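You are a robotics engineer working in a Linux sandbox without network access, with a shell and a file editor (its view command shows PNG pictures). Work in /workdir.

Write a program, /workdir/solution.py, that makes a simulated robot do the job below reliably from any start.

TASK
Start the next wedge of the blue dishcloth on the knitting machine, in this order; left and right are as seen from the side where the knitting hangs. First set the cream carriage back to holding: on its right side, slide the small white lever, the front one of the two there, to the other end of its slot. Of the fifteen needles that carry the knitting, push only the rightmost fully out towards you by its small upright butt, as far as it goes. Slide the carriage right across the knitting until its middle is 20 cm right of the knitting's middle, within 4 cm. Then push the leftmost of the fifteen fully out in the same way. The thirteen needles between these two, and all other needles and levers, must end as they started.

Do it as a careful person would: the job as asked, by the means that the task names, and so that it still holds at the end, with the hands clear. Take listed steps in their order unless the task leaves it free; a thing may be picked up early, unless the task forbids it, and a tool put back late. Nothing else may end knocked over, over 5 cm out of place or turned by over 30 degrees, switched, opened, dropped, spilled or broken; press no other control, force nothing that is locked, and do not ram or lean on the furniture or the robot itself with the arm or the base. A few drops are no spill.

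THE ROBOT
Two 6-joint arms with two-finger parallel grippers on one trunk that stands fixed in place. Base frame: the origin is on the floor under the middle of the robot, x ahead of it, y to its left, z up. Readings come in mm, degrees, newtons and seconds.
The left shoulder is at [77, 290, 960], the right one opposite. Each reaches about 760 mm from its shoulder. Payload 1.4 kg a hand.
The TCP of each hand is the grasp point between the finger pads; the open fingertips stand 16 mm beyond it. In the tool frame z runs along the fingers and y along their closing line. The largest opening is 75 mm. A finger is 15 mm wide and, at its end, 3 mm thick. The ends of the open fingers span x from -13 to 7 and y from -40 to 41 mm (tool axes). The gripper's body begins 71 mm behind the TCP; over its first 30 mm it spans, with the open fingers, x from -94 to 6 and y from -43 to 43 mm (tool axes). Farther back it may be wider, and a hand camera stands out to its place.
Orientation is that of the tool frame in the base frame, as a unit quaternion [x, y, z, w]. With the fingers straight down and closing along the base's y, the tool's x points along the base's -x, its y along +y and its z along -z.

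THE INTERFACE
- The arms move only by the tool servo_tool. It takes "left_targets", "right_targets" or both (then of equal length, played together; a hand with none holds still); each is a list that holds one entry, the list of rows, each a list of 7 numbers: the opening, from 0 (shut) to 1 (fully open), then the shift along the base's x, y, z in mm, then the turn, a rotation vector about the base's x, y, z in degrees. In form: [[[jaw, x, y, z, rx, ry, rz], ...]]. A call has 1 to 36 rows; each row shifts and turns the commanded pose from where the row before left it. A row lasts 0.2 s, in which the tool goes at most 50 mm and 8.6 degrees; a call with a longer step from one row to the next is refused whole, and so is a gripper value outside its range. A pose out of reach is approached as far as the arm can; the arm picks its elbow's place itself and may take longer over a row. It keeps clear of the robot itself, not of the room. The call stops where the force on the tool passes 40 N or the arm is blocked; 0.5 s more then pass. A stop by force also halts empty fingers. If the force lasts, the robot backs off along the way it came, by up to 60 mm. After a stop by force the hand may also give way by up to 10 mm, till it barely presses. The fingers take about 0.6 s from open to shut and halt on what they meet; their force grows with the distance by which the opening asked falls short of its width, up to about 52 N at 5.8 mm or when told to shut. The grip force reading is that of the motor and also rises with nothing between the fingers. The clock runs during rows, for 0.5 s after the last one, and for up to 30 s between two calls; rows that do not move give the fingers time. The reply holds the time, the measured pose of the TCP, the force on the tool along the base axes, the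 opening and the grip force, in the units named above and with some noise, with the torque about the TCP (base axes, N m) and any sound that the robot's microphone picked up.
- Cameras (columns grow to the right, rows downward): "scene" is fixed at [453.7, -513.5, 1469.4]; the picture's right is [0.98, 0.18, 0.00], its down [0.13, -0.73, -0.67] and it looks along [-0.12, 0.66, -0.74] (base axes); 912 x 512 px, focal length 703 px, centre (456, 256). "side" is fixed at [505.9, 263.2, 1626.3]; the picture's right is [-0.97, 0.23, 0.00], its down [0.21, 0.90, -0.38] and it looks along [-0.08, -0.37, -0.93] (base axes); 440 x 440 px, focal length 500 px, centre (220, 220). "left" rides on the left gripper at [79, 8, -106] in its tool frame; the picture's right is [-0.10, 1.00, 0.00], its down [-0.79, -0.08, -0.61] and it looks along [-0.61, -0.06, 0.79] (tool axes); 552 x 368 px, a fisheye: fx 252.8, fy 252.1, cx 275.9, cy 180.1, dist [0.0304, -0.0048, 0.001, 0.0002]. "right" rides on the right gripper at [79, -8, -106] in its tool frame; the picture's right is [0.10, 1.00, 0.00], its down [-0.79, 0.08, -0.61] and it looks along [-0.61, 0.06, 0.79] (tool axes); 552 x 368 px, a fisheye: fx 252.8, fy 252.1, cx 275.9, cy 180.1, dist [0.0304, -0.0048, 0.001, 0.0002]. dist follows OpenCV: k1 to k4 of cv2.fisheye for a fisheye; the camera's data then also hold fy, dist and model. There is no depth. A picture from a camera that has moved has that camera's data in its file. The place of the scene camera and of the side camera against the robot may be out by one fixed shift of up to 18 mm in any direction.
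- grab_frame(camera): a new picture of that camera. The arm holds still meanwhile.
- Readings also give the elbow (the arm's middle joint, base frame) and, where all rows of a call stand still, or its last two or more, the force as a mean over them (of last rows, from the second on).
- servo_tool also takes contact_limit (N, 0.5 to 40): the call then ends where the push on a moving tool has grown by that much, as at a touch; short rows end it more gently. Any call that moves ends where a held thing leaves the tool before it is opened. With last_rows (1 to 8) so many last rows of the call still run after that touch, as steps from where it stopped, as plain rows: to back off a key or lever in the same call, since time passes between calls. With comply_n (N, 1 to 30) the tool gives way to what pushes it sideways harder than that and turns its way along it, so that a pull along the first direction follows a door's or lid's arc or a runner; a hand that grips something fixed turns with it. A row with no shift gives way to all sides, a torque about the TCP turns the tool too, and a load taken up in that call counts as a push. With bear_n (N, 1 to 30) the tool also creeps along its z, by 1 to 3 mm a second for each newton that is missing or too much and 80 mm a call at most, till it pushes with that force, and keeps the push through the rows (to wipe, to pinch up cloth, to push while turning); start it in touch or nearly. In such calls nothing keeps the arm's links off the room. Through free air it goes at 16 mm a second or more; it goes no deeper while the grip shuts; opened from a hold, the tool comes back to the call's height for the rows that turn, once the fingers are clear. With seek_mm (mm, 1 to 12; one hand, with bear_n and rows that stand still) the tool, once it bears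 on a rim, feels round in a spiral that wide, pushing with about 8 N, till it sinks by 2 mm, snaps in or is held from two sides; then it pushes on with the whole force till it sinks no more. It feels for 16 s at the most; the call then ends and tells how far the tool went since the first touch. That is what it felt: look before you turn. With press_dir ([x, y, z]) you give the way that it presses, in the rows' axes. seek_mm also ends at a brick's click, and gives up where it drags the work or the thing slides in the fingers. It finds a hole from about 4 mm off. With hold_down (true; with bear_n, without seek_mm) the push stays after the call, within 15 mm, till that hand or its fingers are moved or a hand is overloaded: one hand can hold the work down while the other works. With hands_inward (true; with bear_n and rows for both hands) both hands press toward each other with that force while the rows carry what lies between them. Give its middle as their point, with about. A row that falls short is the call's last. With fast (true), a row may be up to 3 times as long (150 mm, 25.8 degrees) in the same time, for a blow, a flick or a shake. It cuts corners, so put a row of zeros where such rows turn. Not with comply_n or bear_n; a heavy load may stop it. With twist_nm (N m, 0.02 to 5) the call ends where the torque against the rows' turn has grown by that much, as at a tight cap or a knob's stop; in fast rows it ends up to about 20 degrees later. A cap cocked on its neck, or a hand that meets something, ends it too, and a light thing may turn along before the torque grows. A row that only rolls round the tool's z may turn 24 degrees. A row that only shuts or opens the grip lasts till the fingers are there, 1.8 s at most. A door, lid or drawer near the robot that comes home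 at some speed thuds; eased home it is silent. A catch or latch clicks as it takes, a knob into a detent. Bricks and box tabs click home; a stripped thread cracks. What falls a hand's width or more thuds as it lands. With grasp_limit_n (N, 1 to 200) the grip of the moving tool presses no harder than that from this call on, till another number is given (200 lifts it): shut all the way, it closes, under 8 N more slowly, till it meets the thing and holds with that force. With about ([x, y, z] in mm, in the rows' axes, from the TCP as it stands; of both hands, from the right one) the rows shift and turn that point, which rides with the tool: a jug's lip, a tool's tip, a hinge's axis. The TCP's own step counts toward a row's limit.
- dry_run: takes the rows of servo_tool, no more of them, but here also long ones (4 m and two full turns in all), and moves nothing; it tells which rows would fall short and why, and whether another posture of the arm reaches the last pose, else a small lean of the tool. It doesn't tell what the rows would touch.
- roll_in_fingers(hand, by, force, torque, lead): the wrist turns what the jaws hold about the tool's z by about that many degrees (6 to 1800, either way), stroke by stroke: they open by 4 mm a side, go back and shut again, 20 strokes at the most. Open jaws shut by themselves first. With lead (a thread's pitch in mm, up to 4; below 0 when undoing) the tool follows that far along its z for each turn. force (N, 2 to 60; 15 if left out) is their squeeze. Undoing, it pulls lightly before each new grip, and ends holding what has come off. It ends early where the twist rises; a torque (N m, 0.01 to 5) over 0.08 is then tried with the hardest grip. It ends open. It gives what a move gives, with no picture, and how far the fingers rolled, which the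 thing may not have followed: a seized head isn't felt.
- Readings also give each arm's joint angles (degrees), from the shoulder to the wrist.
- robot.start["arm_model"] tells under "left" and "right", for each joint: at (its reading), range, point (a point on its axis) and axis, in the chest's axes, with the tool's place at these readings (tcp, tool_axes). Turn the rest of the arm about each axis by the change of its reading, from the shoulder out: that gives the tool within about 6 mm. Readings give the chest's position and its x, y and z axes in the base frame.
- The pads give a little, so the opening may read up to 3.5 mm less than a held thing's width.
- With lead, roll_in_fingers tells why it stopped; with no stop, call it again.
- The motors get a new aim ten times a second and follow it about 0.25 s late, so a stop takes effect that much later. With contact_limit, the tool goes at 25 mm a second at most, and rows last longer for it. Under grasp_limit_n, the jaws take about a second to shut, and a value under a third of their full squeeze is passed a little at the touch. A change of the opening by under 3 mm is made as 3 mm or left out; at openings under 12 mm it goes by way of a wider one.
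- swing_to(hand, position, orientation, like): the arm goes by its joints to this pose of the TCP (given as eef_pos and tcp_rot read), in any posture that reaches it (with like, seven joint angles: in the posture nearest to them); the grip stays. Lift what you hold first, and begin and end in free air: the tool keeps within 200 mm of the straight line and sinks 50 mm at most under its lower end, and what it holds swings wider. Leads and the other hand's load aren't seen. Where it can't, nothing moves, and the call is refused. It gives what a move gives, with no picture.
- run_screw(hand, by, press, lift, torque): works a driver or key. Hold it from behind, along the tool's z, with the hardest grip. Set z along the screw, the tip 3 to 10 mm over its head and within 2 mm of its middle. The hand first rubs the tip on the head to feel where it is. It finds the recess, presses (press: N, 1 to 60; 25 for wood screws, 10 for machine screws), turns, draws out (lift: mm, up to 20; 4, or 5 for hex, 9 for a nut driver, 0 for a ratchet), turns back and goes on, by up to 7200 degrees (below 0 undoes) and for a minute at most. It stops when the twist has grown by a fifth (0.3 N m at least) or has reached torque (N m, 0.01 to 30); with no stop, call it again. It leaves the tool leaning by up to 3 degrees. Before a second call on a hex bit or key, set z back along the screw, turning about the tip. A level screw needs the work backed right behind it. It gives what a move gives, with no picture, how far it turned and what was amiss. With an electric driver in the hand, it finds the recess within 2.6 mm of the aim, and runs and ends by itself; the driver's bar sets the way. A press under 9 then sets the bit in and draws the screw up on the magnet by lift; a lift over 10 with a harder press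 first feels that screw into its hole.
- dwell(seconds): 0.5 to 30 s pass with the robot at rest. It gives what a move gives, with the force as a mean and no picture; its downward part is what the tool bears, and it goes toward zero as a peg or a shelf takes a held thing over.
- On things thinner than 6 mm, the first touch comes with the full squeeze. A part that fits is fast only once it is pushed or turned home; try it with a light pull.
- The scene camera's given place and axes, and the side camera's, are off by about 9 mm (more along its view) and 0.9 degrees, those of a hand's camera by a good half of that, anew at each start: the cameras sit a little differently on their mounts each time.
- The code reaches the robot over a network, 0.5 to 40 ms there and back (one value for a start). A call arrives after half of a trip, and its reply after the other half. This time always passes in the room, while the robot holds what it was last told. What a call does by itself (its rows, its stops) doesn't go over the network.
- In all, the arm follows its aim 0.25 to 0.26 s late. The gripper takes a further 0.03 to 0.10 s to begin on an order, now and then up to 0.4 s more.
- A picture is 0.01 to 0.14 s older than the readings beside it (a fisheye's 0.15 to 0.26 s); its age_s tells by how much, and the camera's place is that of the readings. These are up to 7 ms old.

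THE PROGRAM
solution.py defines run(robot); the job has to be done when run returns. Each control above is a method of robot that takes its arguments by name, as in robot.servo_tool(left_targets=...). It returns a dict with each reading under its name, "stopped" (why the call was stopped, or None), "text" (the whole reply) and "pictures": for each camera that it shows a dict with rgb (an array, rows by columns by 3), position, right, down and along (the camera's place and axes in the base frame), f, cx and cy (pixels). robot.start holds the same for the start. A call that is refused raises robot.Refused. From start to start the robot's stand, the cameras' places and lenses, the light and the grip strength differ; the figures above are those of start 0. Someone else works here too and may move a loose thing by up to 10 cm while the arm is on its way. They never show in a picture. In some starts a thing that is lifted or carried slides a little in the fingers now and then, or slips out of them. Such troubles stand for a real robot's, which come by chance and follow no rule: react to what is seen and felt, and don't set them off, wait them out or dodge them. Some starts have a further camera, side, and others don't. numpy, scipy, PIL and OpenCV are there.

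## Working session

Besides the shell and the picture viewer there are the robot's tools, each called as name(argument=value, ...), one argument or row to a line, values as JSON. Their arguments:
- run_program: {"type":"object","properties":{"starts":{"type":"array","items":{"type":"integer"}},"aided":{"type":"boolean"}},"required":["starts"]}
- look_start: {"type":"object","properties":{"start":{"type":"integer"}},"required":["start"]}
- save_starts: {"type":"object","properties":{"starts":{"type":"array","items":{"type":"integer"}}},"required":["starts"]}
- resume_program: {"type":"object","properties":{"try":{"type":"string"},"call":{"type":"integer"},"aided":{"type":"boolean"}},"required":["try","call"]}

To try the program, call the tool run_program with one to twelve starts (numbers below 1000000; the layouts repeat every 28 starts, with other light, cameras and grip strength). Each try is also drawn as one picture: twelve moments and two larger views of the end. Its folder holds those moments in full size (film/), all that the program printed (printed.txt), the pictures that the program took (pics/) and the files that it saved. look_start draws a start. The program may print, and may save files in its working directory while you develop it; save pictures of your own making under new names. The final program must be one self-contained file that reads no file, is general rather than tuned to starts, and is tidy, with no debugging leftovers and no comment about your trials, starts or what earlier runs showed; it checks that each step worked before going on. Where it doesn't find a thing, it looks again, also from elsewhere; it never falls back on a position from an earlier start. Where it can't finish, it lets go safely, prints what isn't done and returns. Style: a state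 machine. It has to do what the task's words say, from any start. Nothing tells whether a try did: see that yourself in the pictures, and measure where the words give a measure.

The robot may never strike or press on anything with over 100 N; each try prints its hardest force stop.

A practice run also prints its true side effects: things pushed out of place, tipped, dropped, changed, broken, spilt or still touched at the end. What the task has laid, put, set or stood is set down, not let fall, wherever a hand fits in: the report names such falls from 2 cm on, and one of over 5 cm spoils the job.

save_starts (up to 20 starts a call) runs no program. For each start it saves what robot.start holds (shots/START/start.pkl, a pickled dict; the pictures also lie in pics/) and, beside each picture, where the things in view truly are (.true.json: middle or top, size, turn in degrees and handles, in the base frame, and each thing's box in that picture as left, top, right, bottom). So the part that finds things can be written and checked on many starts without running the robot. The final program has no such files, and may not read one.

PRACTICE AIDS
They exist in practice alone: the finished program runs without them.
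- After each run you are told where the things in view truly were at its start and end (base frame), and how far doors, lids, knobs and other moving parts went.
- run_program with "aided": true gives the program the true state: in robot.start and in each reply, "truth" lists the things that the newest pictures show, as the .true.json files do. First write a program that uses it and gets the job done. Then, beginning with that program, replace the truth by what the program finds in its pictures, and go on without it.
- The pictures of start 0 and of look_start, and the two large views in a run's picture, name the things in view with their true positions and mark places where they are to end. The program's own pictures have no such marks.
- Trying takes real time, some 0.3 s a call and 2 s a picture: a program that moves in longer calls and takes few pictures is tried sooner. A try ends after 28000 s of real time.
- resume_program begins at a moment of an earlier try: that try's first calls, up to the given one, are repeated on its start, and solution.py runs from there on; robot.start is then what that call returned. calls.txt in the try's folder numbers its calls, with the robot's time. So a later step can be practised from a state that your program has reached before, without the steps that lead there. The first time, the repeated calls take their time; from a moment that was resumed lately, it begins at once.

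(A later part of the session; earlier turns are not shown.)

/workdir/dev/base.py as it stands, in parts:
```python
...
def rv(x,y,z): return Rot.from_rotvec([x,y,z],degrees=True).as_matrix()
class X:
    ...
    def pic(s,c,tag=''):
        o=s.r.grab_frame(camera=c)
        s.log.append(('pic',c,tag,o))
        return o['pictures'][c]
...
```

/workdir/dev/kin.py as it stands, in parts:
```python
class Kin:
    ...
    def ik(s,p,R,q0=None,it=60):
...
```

View /workdir/view/left.png

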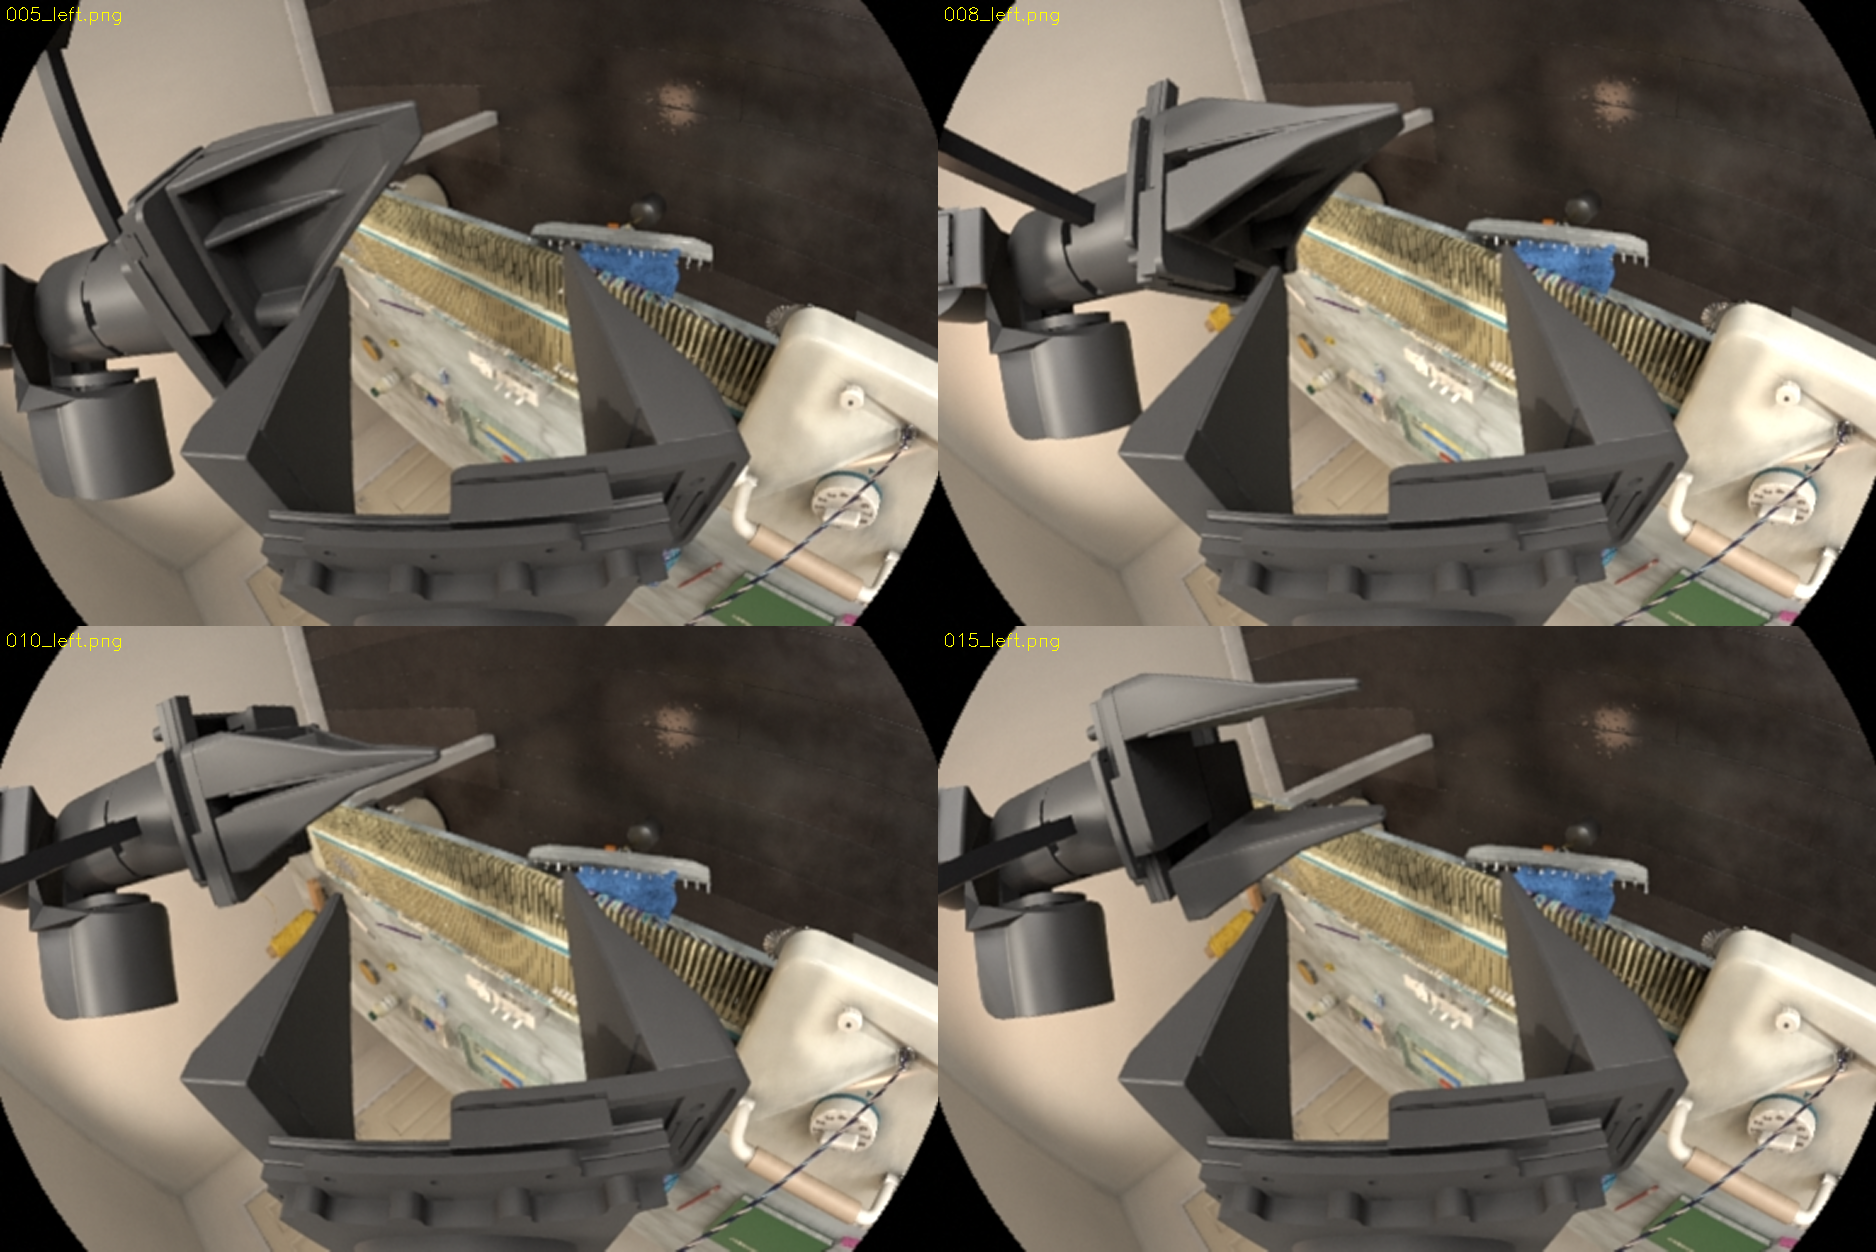

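View /workdir/view/right.png

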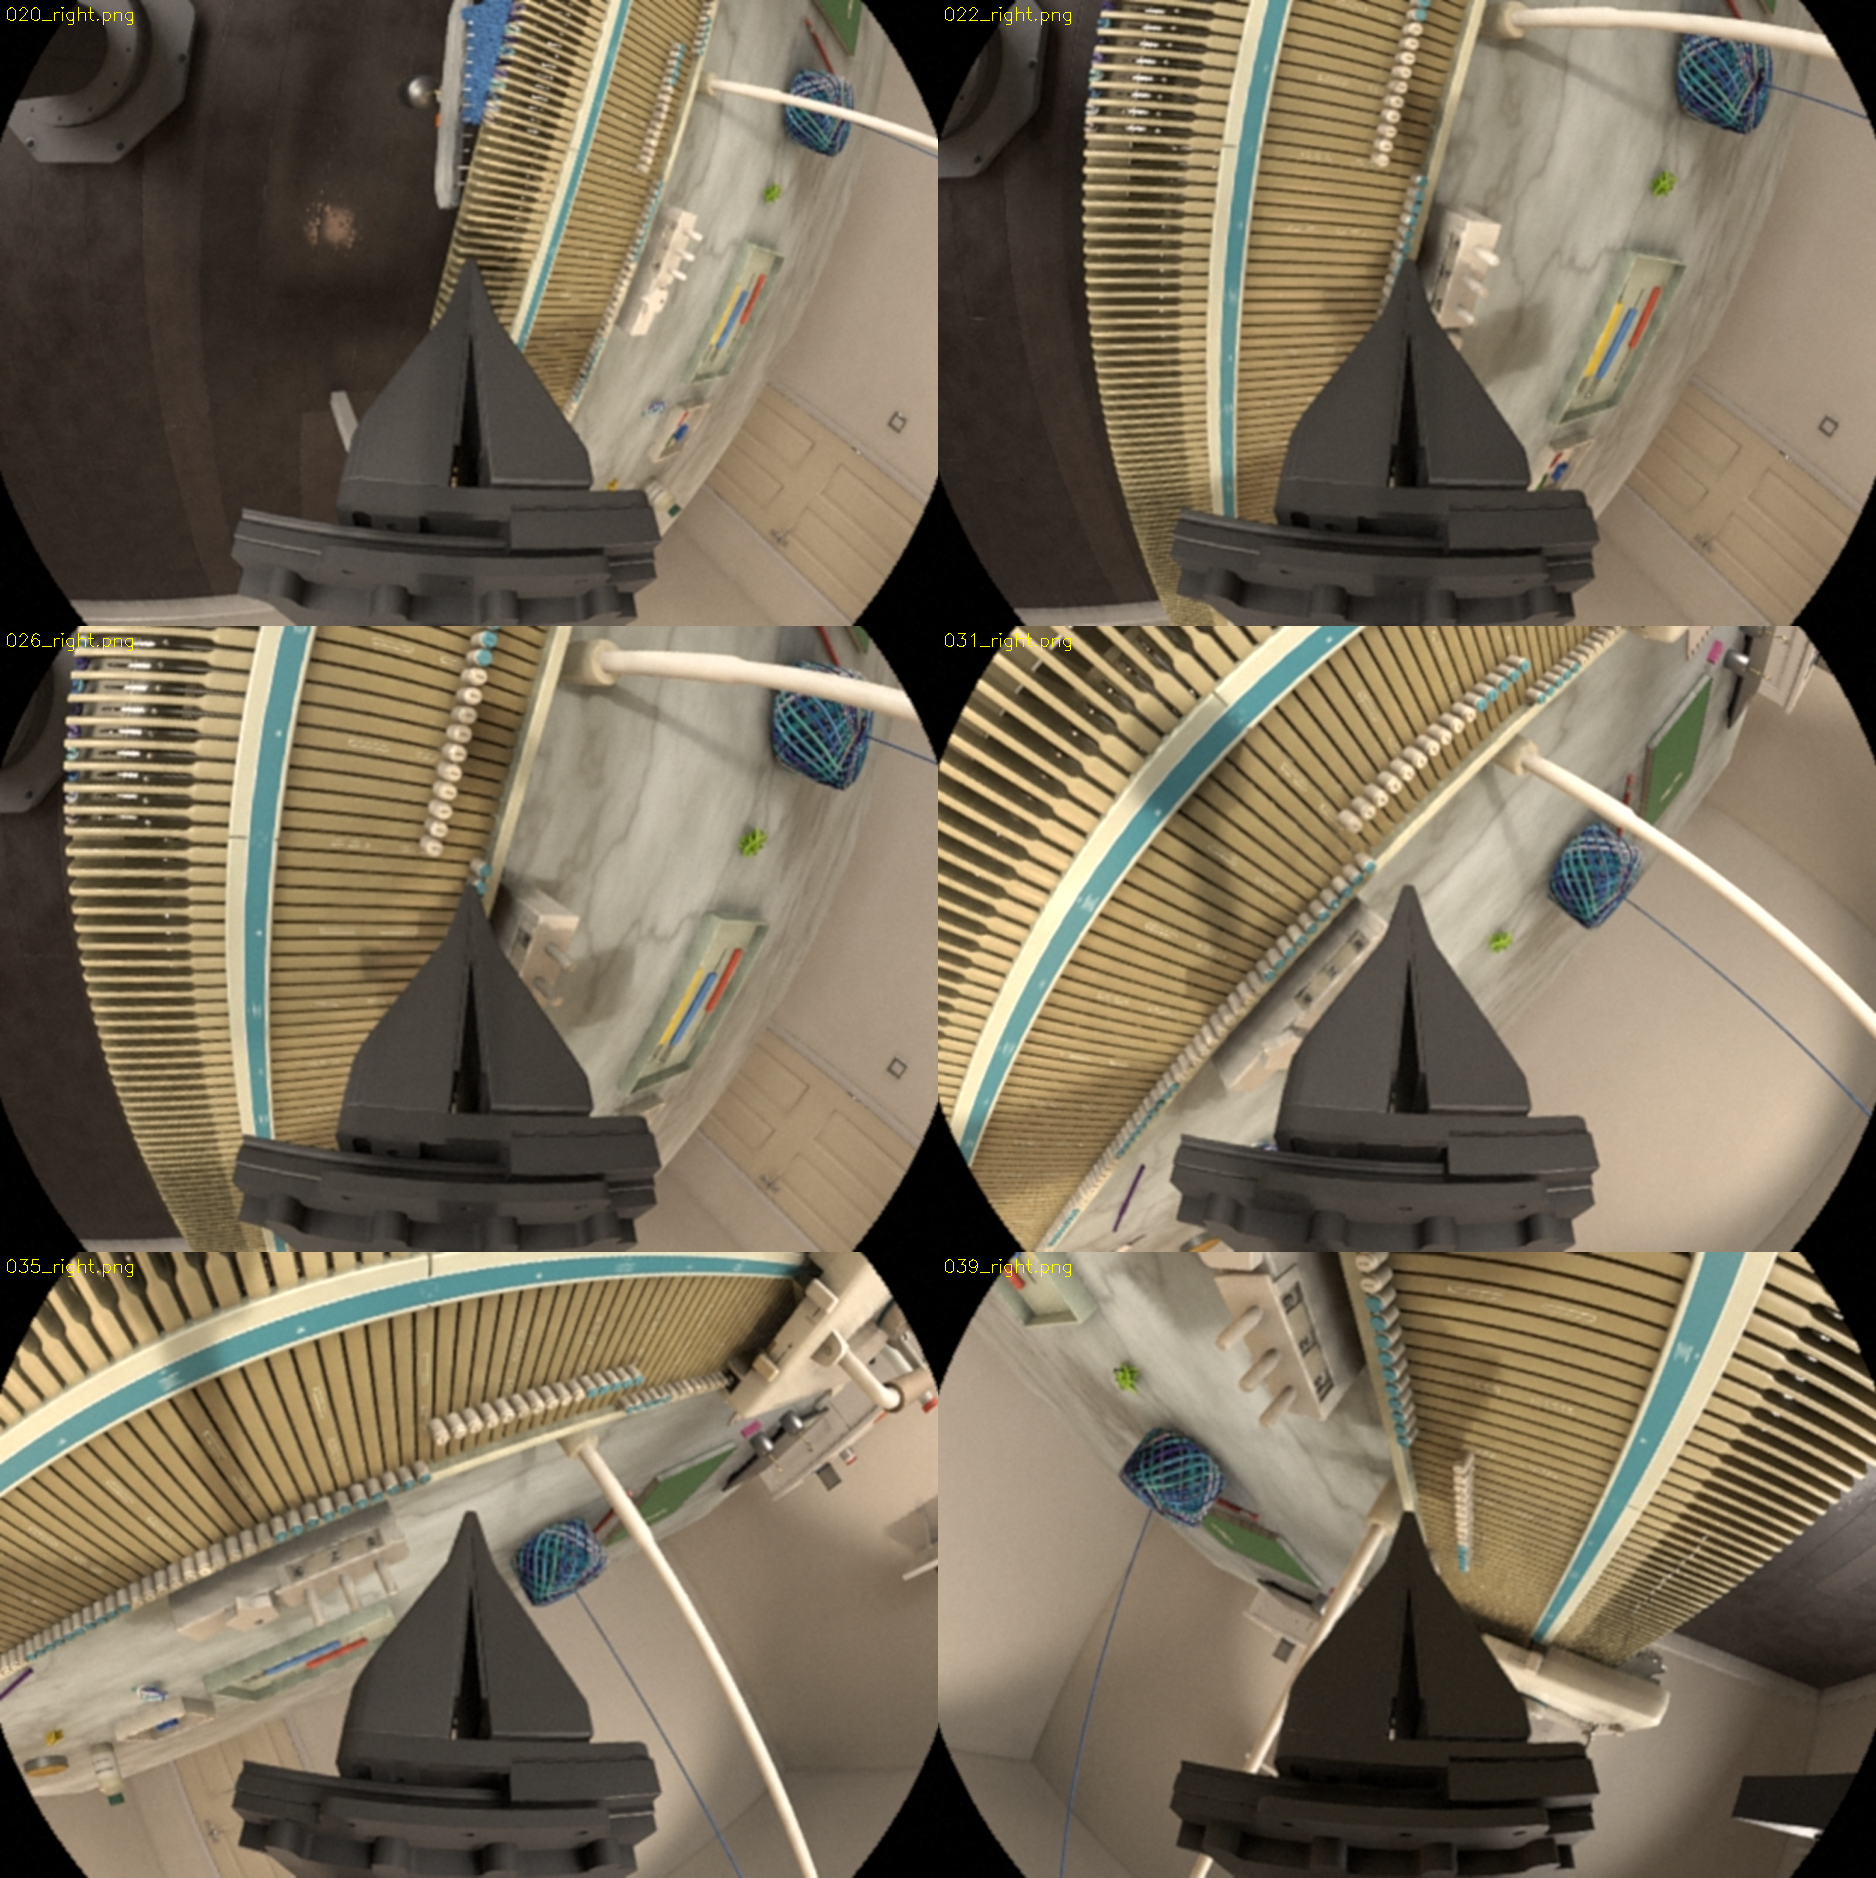

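View /workdir/view/scene.png

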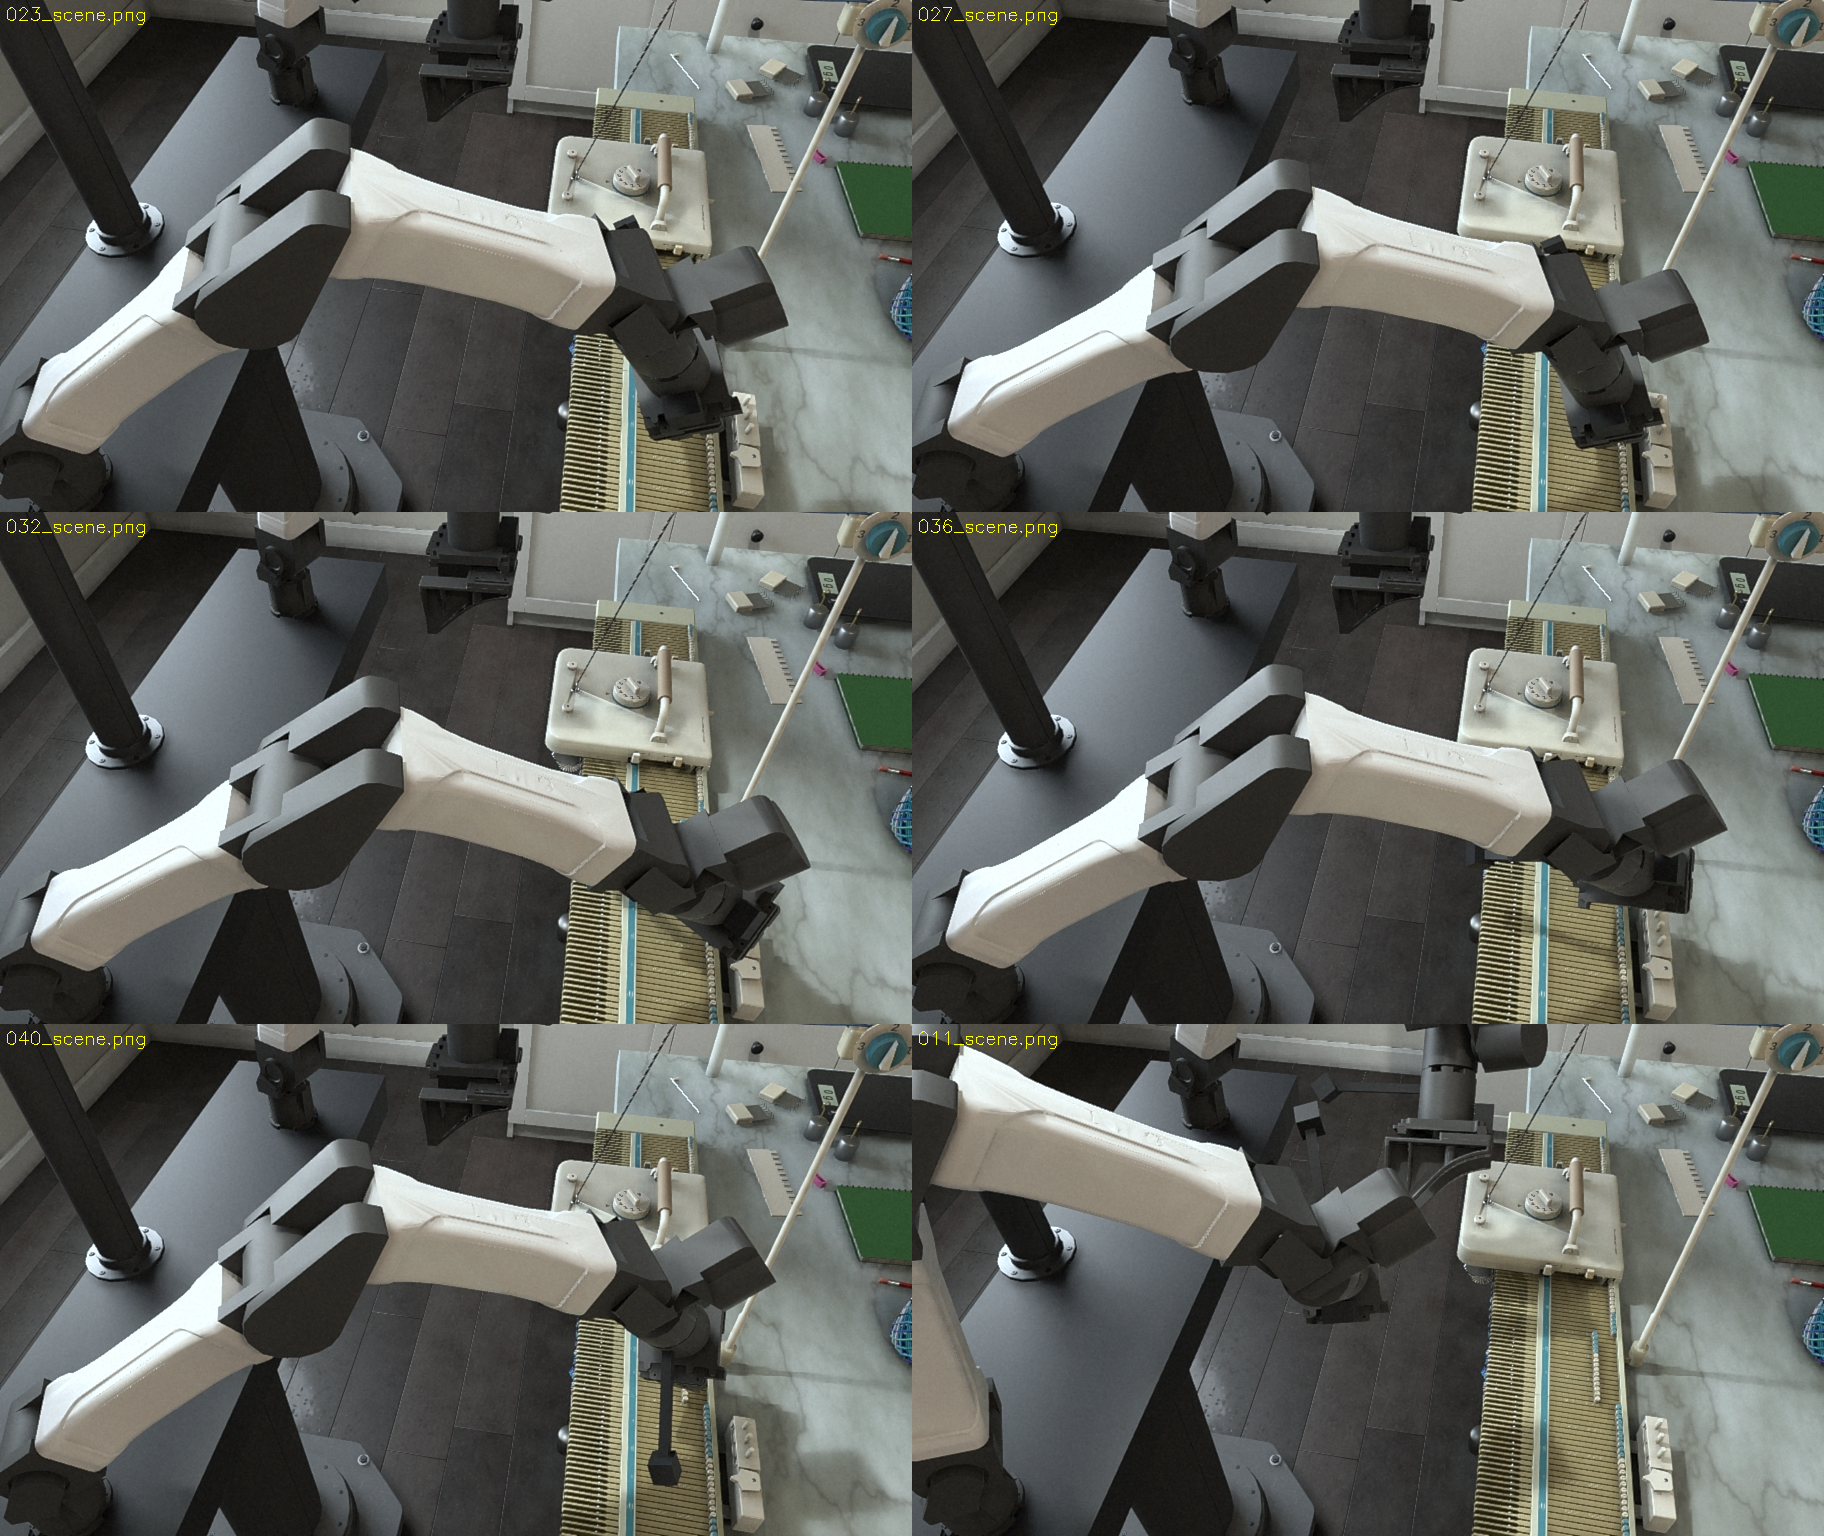

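```bash
cd /workdir; cat > dev/an1.py <<'E'
exec(open('dev/base.py').read());exec(open('dev/kin.py').read())
np.set_printoptions(precision=2)
st=pickle.load(open('shots/0/start.pkl','rb'))
K={h:Kin(st,h) for h in('left','right')}
L=pickle.load(open('runs/004_start0/log.pkl','rb'))
cmd={h:(np.array(st[h+'_eef_pos']),Rot.from_quat(st[h+'_tcp_rot']).as_matrix()) for h in K}
for e in L:
    if e[0]!='rows':continue
    _,h,rows,kw,o=e
    p,R=cmd[h]
    for r in rows: p=p+r[1:4];R=rv(*r[4:])@R
    pm=np.array(o[h+'_eef_pos']);Rm=Rot.from_quat(o[h+'_tcp_rot']).as_matrix()
    q=np.array(o[h+'_joint angles'])[K[h].keep]
    qc,er=K[h].ik(p,R,q)
    qm,_=K[h].ik(pm,Rm,q)
    q0,_=K[h].ik(*cmd[h],q)
    print(h,'meas-cmd',pm-p,'dq',qm-qc,'mv',np.round(qc-q0).astype(int),'model',qm-q,'%.1f'%er, [l for l in o['text'].split('\n') if not l.startswith(('left','right','chest','time'))])
    cmd[h]=(p,R)
    if np.linalg.norm(pm-p)>25: cmd[h]=(pm,Rm);print('reset')
E
python3 dev/an1.py
```

```text
right meas-cmd [ 1.3 -0.2 -2. ] dq [ 0.14  0.82 -0.82  0.78  0.68  0.1 ] mv [-18 -12  30 -32 -43 -12] model [ 0.03 -0.04  0.02  0.03  0.04 -0.01] 0.0 []
left meas-cmd [-0.2  0.7  4.8] dq [ 0.1  -0.65 -0.48  0.78  0.53 -0.49] mv [ -8   9   3 -32 -42  -1] model [-0.03  0.05 -0.    0.07  0.04  0.08] 0.0 []
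right meas-cmd [-1.9 -3.4  2.8] dq [-0.25 -0.51 -0.25  1.58  0.03 -0.18] mv [ 17   8  -8 -14   6  21] model [ 0.07 -0.05  0.13 -0.16  0.08  0.1 ] 0.0 []
right meas-cmd [-0.4  1.  -3. ] dq [ 0.1   0.96 -0.78  0.82 -0.22 -0.72] mv [-2 -1  8 -5  0 43] model [ 0.04  0.04  0.01  0.04  0.04 -0.  ] 0.0 []
right meas-cmd [ 2.   0.9 -2. ] dq [-0.3   1.42 -1.42  0.75 -0.4  -0.61] mv [ 0 -6  8 -2  1 33] model [ 0.1  -0.08  0.07 -0.1   0.05  0.09] 10.8 []
right meas-cmd [  8.  -28.2 -29.9] dq [-5.13  2.22  3.68 -2.06 -2.53 -0.38] mv [ 5 -1 -5  3  2  0] model [ 0.01 -0.01 -0.03  0.05 -0.04  0.02] 39.9 []
reset
right meas-cmd [-0.9 -0.8 -0.9] dq [-0.02 -0.01 -0.    0.49  0.05  0.07] mv [0 0 0 0 0 0] model [ 0.09 -0.01  0.07 -0.05  0.01  0.09] 0.0 []
right meas-cmd [ 2.  -0.4  1.9] dq [ 0.06 -0.34 -0.44  0.25  0.69  0.52] mv [-20  -7   7  16  -7 -27] model [-0.04 -0.07  0.04  0.06  0.01 -0.09] 0.0 []
left meas-cmd [ 1.8 -0.8 -0.5] dq [-0.16  0.42 -0.33 -0.1  -0.35 -0.18] mv [ -2 -16   6  30  40  -9] model [-0.01 -0.04  0.05  0.   -0.08 -0.01] 0.0 []
right meas-cmd [-3.2 -0.4  2.5] dq [ 0.06 -0.79  0.37  0.53 -0.1   0.07] mv [  9  12 -10 -19  39   9] model [ 0.09 -0.03  0.19 -0.34  0.03  0.03] 0.0 []
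right meas-cmd [0.3 0.8 8.5] dq [ 0.13 -1.    0.13  0.18  0.23  0.35] mv [ -4  35 -48  13  -1  -3] model [ 0.04 -0.01  0.1  -0.18 -0.06 -0.07] 0.0 []
right meas-cmd [ 2.5 -3.1  8.6] dq [-0.37 -0.72 -0.39  0.59 -0.07 -0.34] mv [ 2 10 -9  0  1  1] model [ 0.04  0.07 -0.05 -0.03  0.04  0.02] 0.0 []
right meas-cmd [-0.3  0.2 -5.8] dq [ 0.18  0.8  -0.64  0.7   0.65  0.39] mv [ -4 -11  16 -15 -12 -39] model [-0.01  0.    0.02  0.    0.13  0.04] 0.0 []
right meas-cmd [ 3.  -2.2  5.8] dq [-0.26 -0.21 -0.82  0.71  0.06 -0.03] mv [ 1  8 -9 -1  0  1] model [-0.    0.02  0.05 -0.1  -0.06  0.08] 0.0 []
right meas-cmd [ 0.8 -1.8 -6.2] dq [-0.33  1.22 -1.07  0.73 -0.49  0.05] mv [  0  -7   4   5   1 -30] model [-0.    0.08  0.04 -0.02 -0.09  0.02] 0.0 []
right meas-cmd [ 0.8 -1.8  7.8] dq [-0.31 -0.71 -0.21  0.57 -0.57 -0.4 ] mv [ 2  8 -9  0  2  1] model [-0.01 -0.04 -0.01 -0.04 -0.01 -0.08] 0.0 []
right meas-cmd [ 0.8 -1.5 -5.8] dq [-0.34  1.36 -1.66  1.39 -0.53  0.4 ] mv [  4 -10  12   3   0 -87] model [-0.   -0.04  0.08 -0.12 -0.02  0.04] 0.0 []
right meas-cmd [ 0.9 -2.   9.2] dq [-0.4  -0.9  -0.26  0.8  -0.71  0.02] mv [  2   8 -10   0   1   0] model [ 0.04  0.02 -0.14  0.09  0.03  0.03] 0.0 []
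right meas-cmd [ 4.7 -0.5 -2. ] dq [-0.2   1.11 -1.3   0.18  0.11 -0.76] mv [ -2 -23  11  50  14  77] model [ 0.05 -0.08  0.05 -0.05 -0.01  0.04] 0.0 []
```

```bash
cd /workdir; python3 -c "
import cv2,numpy as np
a=cv2.imread('runs/004_start0/pics/026_right.png')[0:200,110:350]
b=cv2.imread('runs/004_start0/pics/035_right.png')[0:200,230:552]
c=cv2.imread('runs/004_start0/pics/039_right.png')[0:200,200:440]
d=cv2.imread('runs/004_start0/pics/005_left.png')[20:220,50:372]
im=np.vstack([np.hstack([a,b]),np.hstack([c,d])])
cv2.imwrite('view/a.png',cv2.resize(im,None,fx=3.5,fy=3.5,interpolation=cv2.INTER_CUBIC))
"
```

```text
(no output)
```

View /workdir/view/a.png

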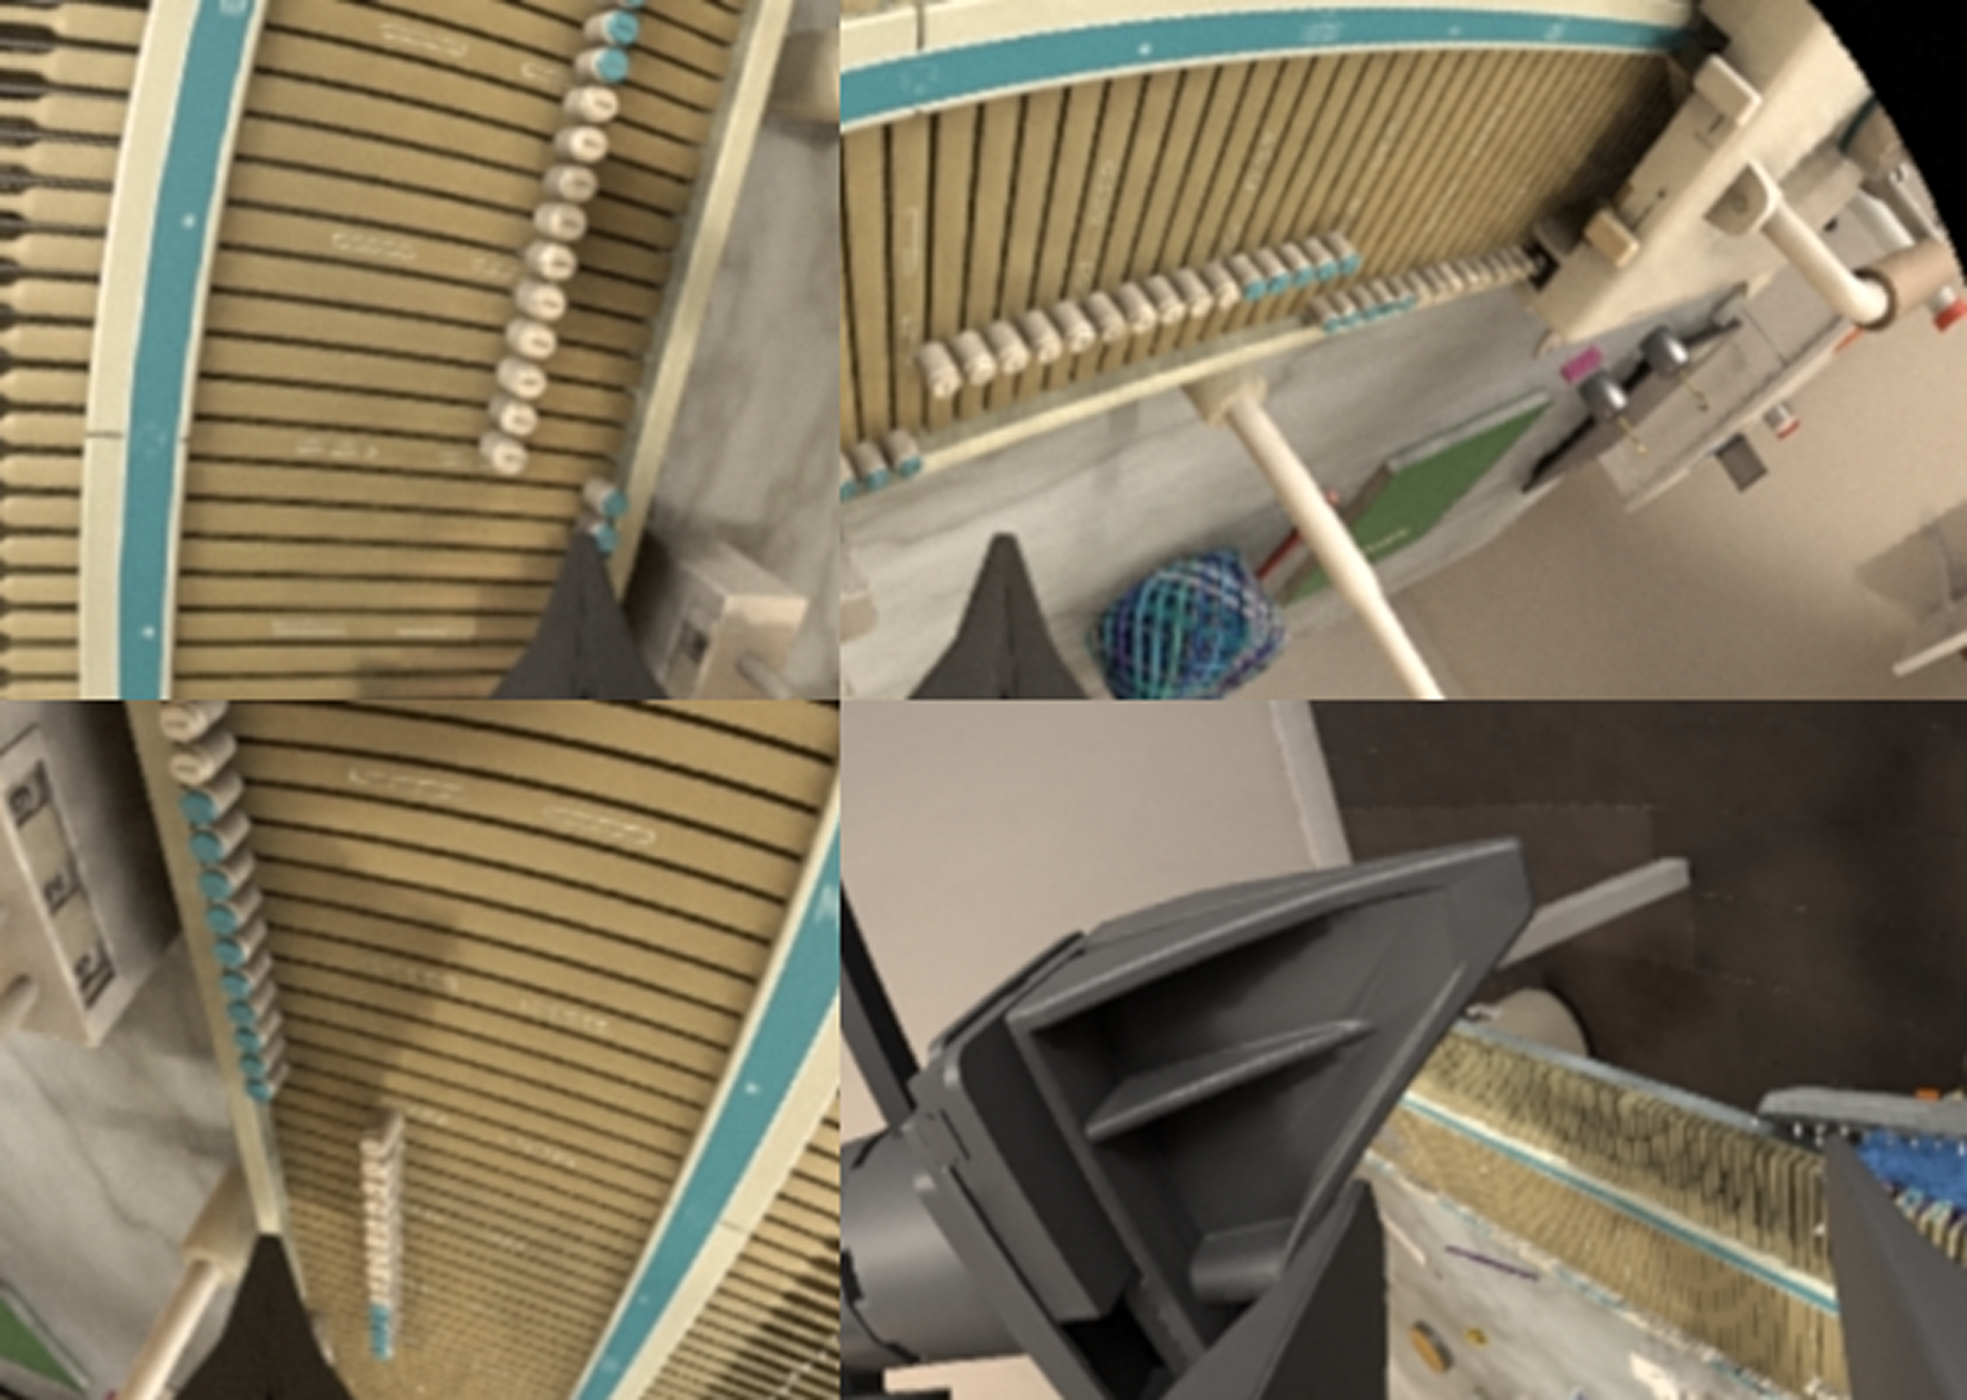

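```bash
cd /workdir; cat > dev/vis0.py <<'E'
from scipy.optimize import least_squares, minimize
from scipy import ndimage as ndi
class Cam:
    def __init__(s,pic,R=None,p=None):
        s.pic=pic; s.rgb=pic['rgb']
        s.R=np.array([pic['right'],pic['down'],pic['along']],float) if R is None else R
        u,_,vt=np.linalg.svd(s.R); s.R=u@vt
        s.p=np.array(pic['position'],float) if p is None else p
        s.f=np.array([pic['f'],pic.get('fy',pic['f'])]); s.c=np.array([pic['cx'],pic['cy']]); s.k=pic.get('dist') if pic.get('model')=='fisheye' else None
    def moved(s,d,about=None):
        about=s.p if about is None else about
        Q=cv2.Rodrigues(np.radians(np.array(d[3:6],float)))[0]
        return Cam(s.pic,s.R@Q.T,Q@(s.p-about)+about+d[:3])
    def proj(s,X):
        Y=(np.asarray(X,float)-s.p)@s.R.T
        if s.k is None: return Y[...,:2]/Y[...,2:]*s.f+s.c
        r=np.hypot(Y[...,0],Y[...,1])+1e-9; t=np.arctan2(r,Y[...,2]); t2=t*t; k=s.k
        return Y[...,:2]*(t*(1+t2*(k[0]+t2*(k[1]+t2*(k[2]+t2*k[3]))))/r)[...,None]*s.f+s.c
    def ray(s,uv):
        m=(np.asarray(uv,float)-s.c)/s.f
        if s.k is None: d=np.concatenate([m,np.ones_like(m[...,:1])],-1)
        else:
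            td=np.linalg.norm(m,axis=-1)+1e-12; t=td.copy(); k=s.k
            for _ in range(8):
                t2=t*t; t=td/(1+t2*(k[0]+t2*(k[1]+t2*(k[2]+t2*k[3]))))
            d=np.concatenate([m*(np.sin(t)/td)[...,None],np.cos(t)[...,None]],-1)
        d=d@s.R
        return d/np.linalg.norm(d,axis=-1,keepdims=True)
    def hit(s,uv,v,ax=2):
        d=s.ray(uv); return s.p+d*((v-s.p[ax])/d[...,ax])[...,None]
    def ortho(s,xs,ys,z,img=None):
        X=np.stack(np.broadcast_arrays(xs[None,:],ys[:,None],z),-1)
        uv=s.proj(X).astype(np.float32)
        return cv2.remap(s.rgb if img is None else img,uv[...,0],uv[...,1],cv2.INTER_CUBIC)
def loadpics(run,cam):
    import glob
    L=pickle.load(open(glob.glob(f'runs/{run}*')[0]+'/log.pkl','rb'))
    return [e[3]['pictures'][cam] for e in L if e[0]=='pic' and e[1]==cam]
def grid_show(ims,xs,ys,name,cols=None,step=10):
    out=[]
    for im in ims:
        im=np.ascontiguousarray(im[:,:,::-1])
        for x in range(int(np.ceil(min(xs)/step)*step),int(max(xs)),step):
            u=int(round(np.argmin(abs(xs-x)))); cv2.line(im,(u,0),(u,10),(0,0,255)); 
            if x%(2*step)==0: cv2.putText(im,str(x),(u-12,24),0,.4,(0,0,255))
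        for y in range(int(np.ceil(min(ys)/step)*step),int(max(ys)),step):
            v=int(round(np.argmin(abs(ys-y)))); cv2.line(im,(0,v),(10,v),(0,0,255))
            if y%(2*step)==0: cv2.putText(im,str(y),(12,v+4),0,.4,(0,0,255))
        out.append(im)
    cols=cols or len(out)
    while len(out)%cols: out.append(np.zeros_like(out[0]))
    cv2.imwrite(name,np.vstack([np.hstack(out[i:i+cols]) for i in range(0,len(out),cols)]))
E
cat > dev/an2.py <<'E'
exec(open('dev/base.py').read());exec(open('dev/vis0.py').read())
P=loadpics('004','right')
xs=np.arange(490,690,.33);ys=np.arange(90,-130,-.33)
grid_show([Cam(p).ortho(xs,ys,793.) for p in P],xs,ys,'view/a.png',3)
for p in P: print(p['position'])
E
python3 dev/an2.py
```

```text
[ 374.6  -51.5 1002.7]
[531.4 -28.2 976. ]
[550.7  -8.7 936. ]
[504.9 -57.8 908.7]
[496.5 -88.8 887.2]
[ 581.2 -174.9  894.1]
```

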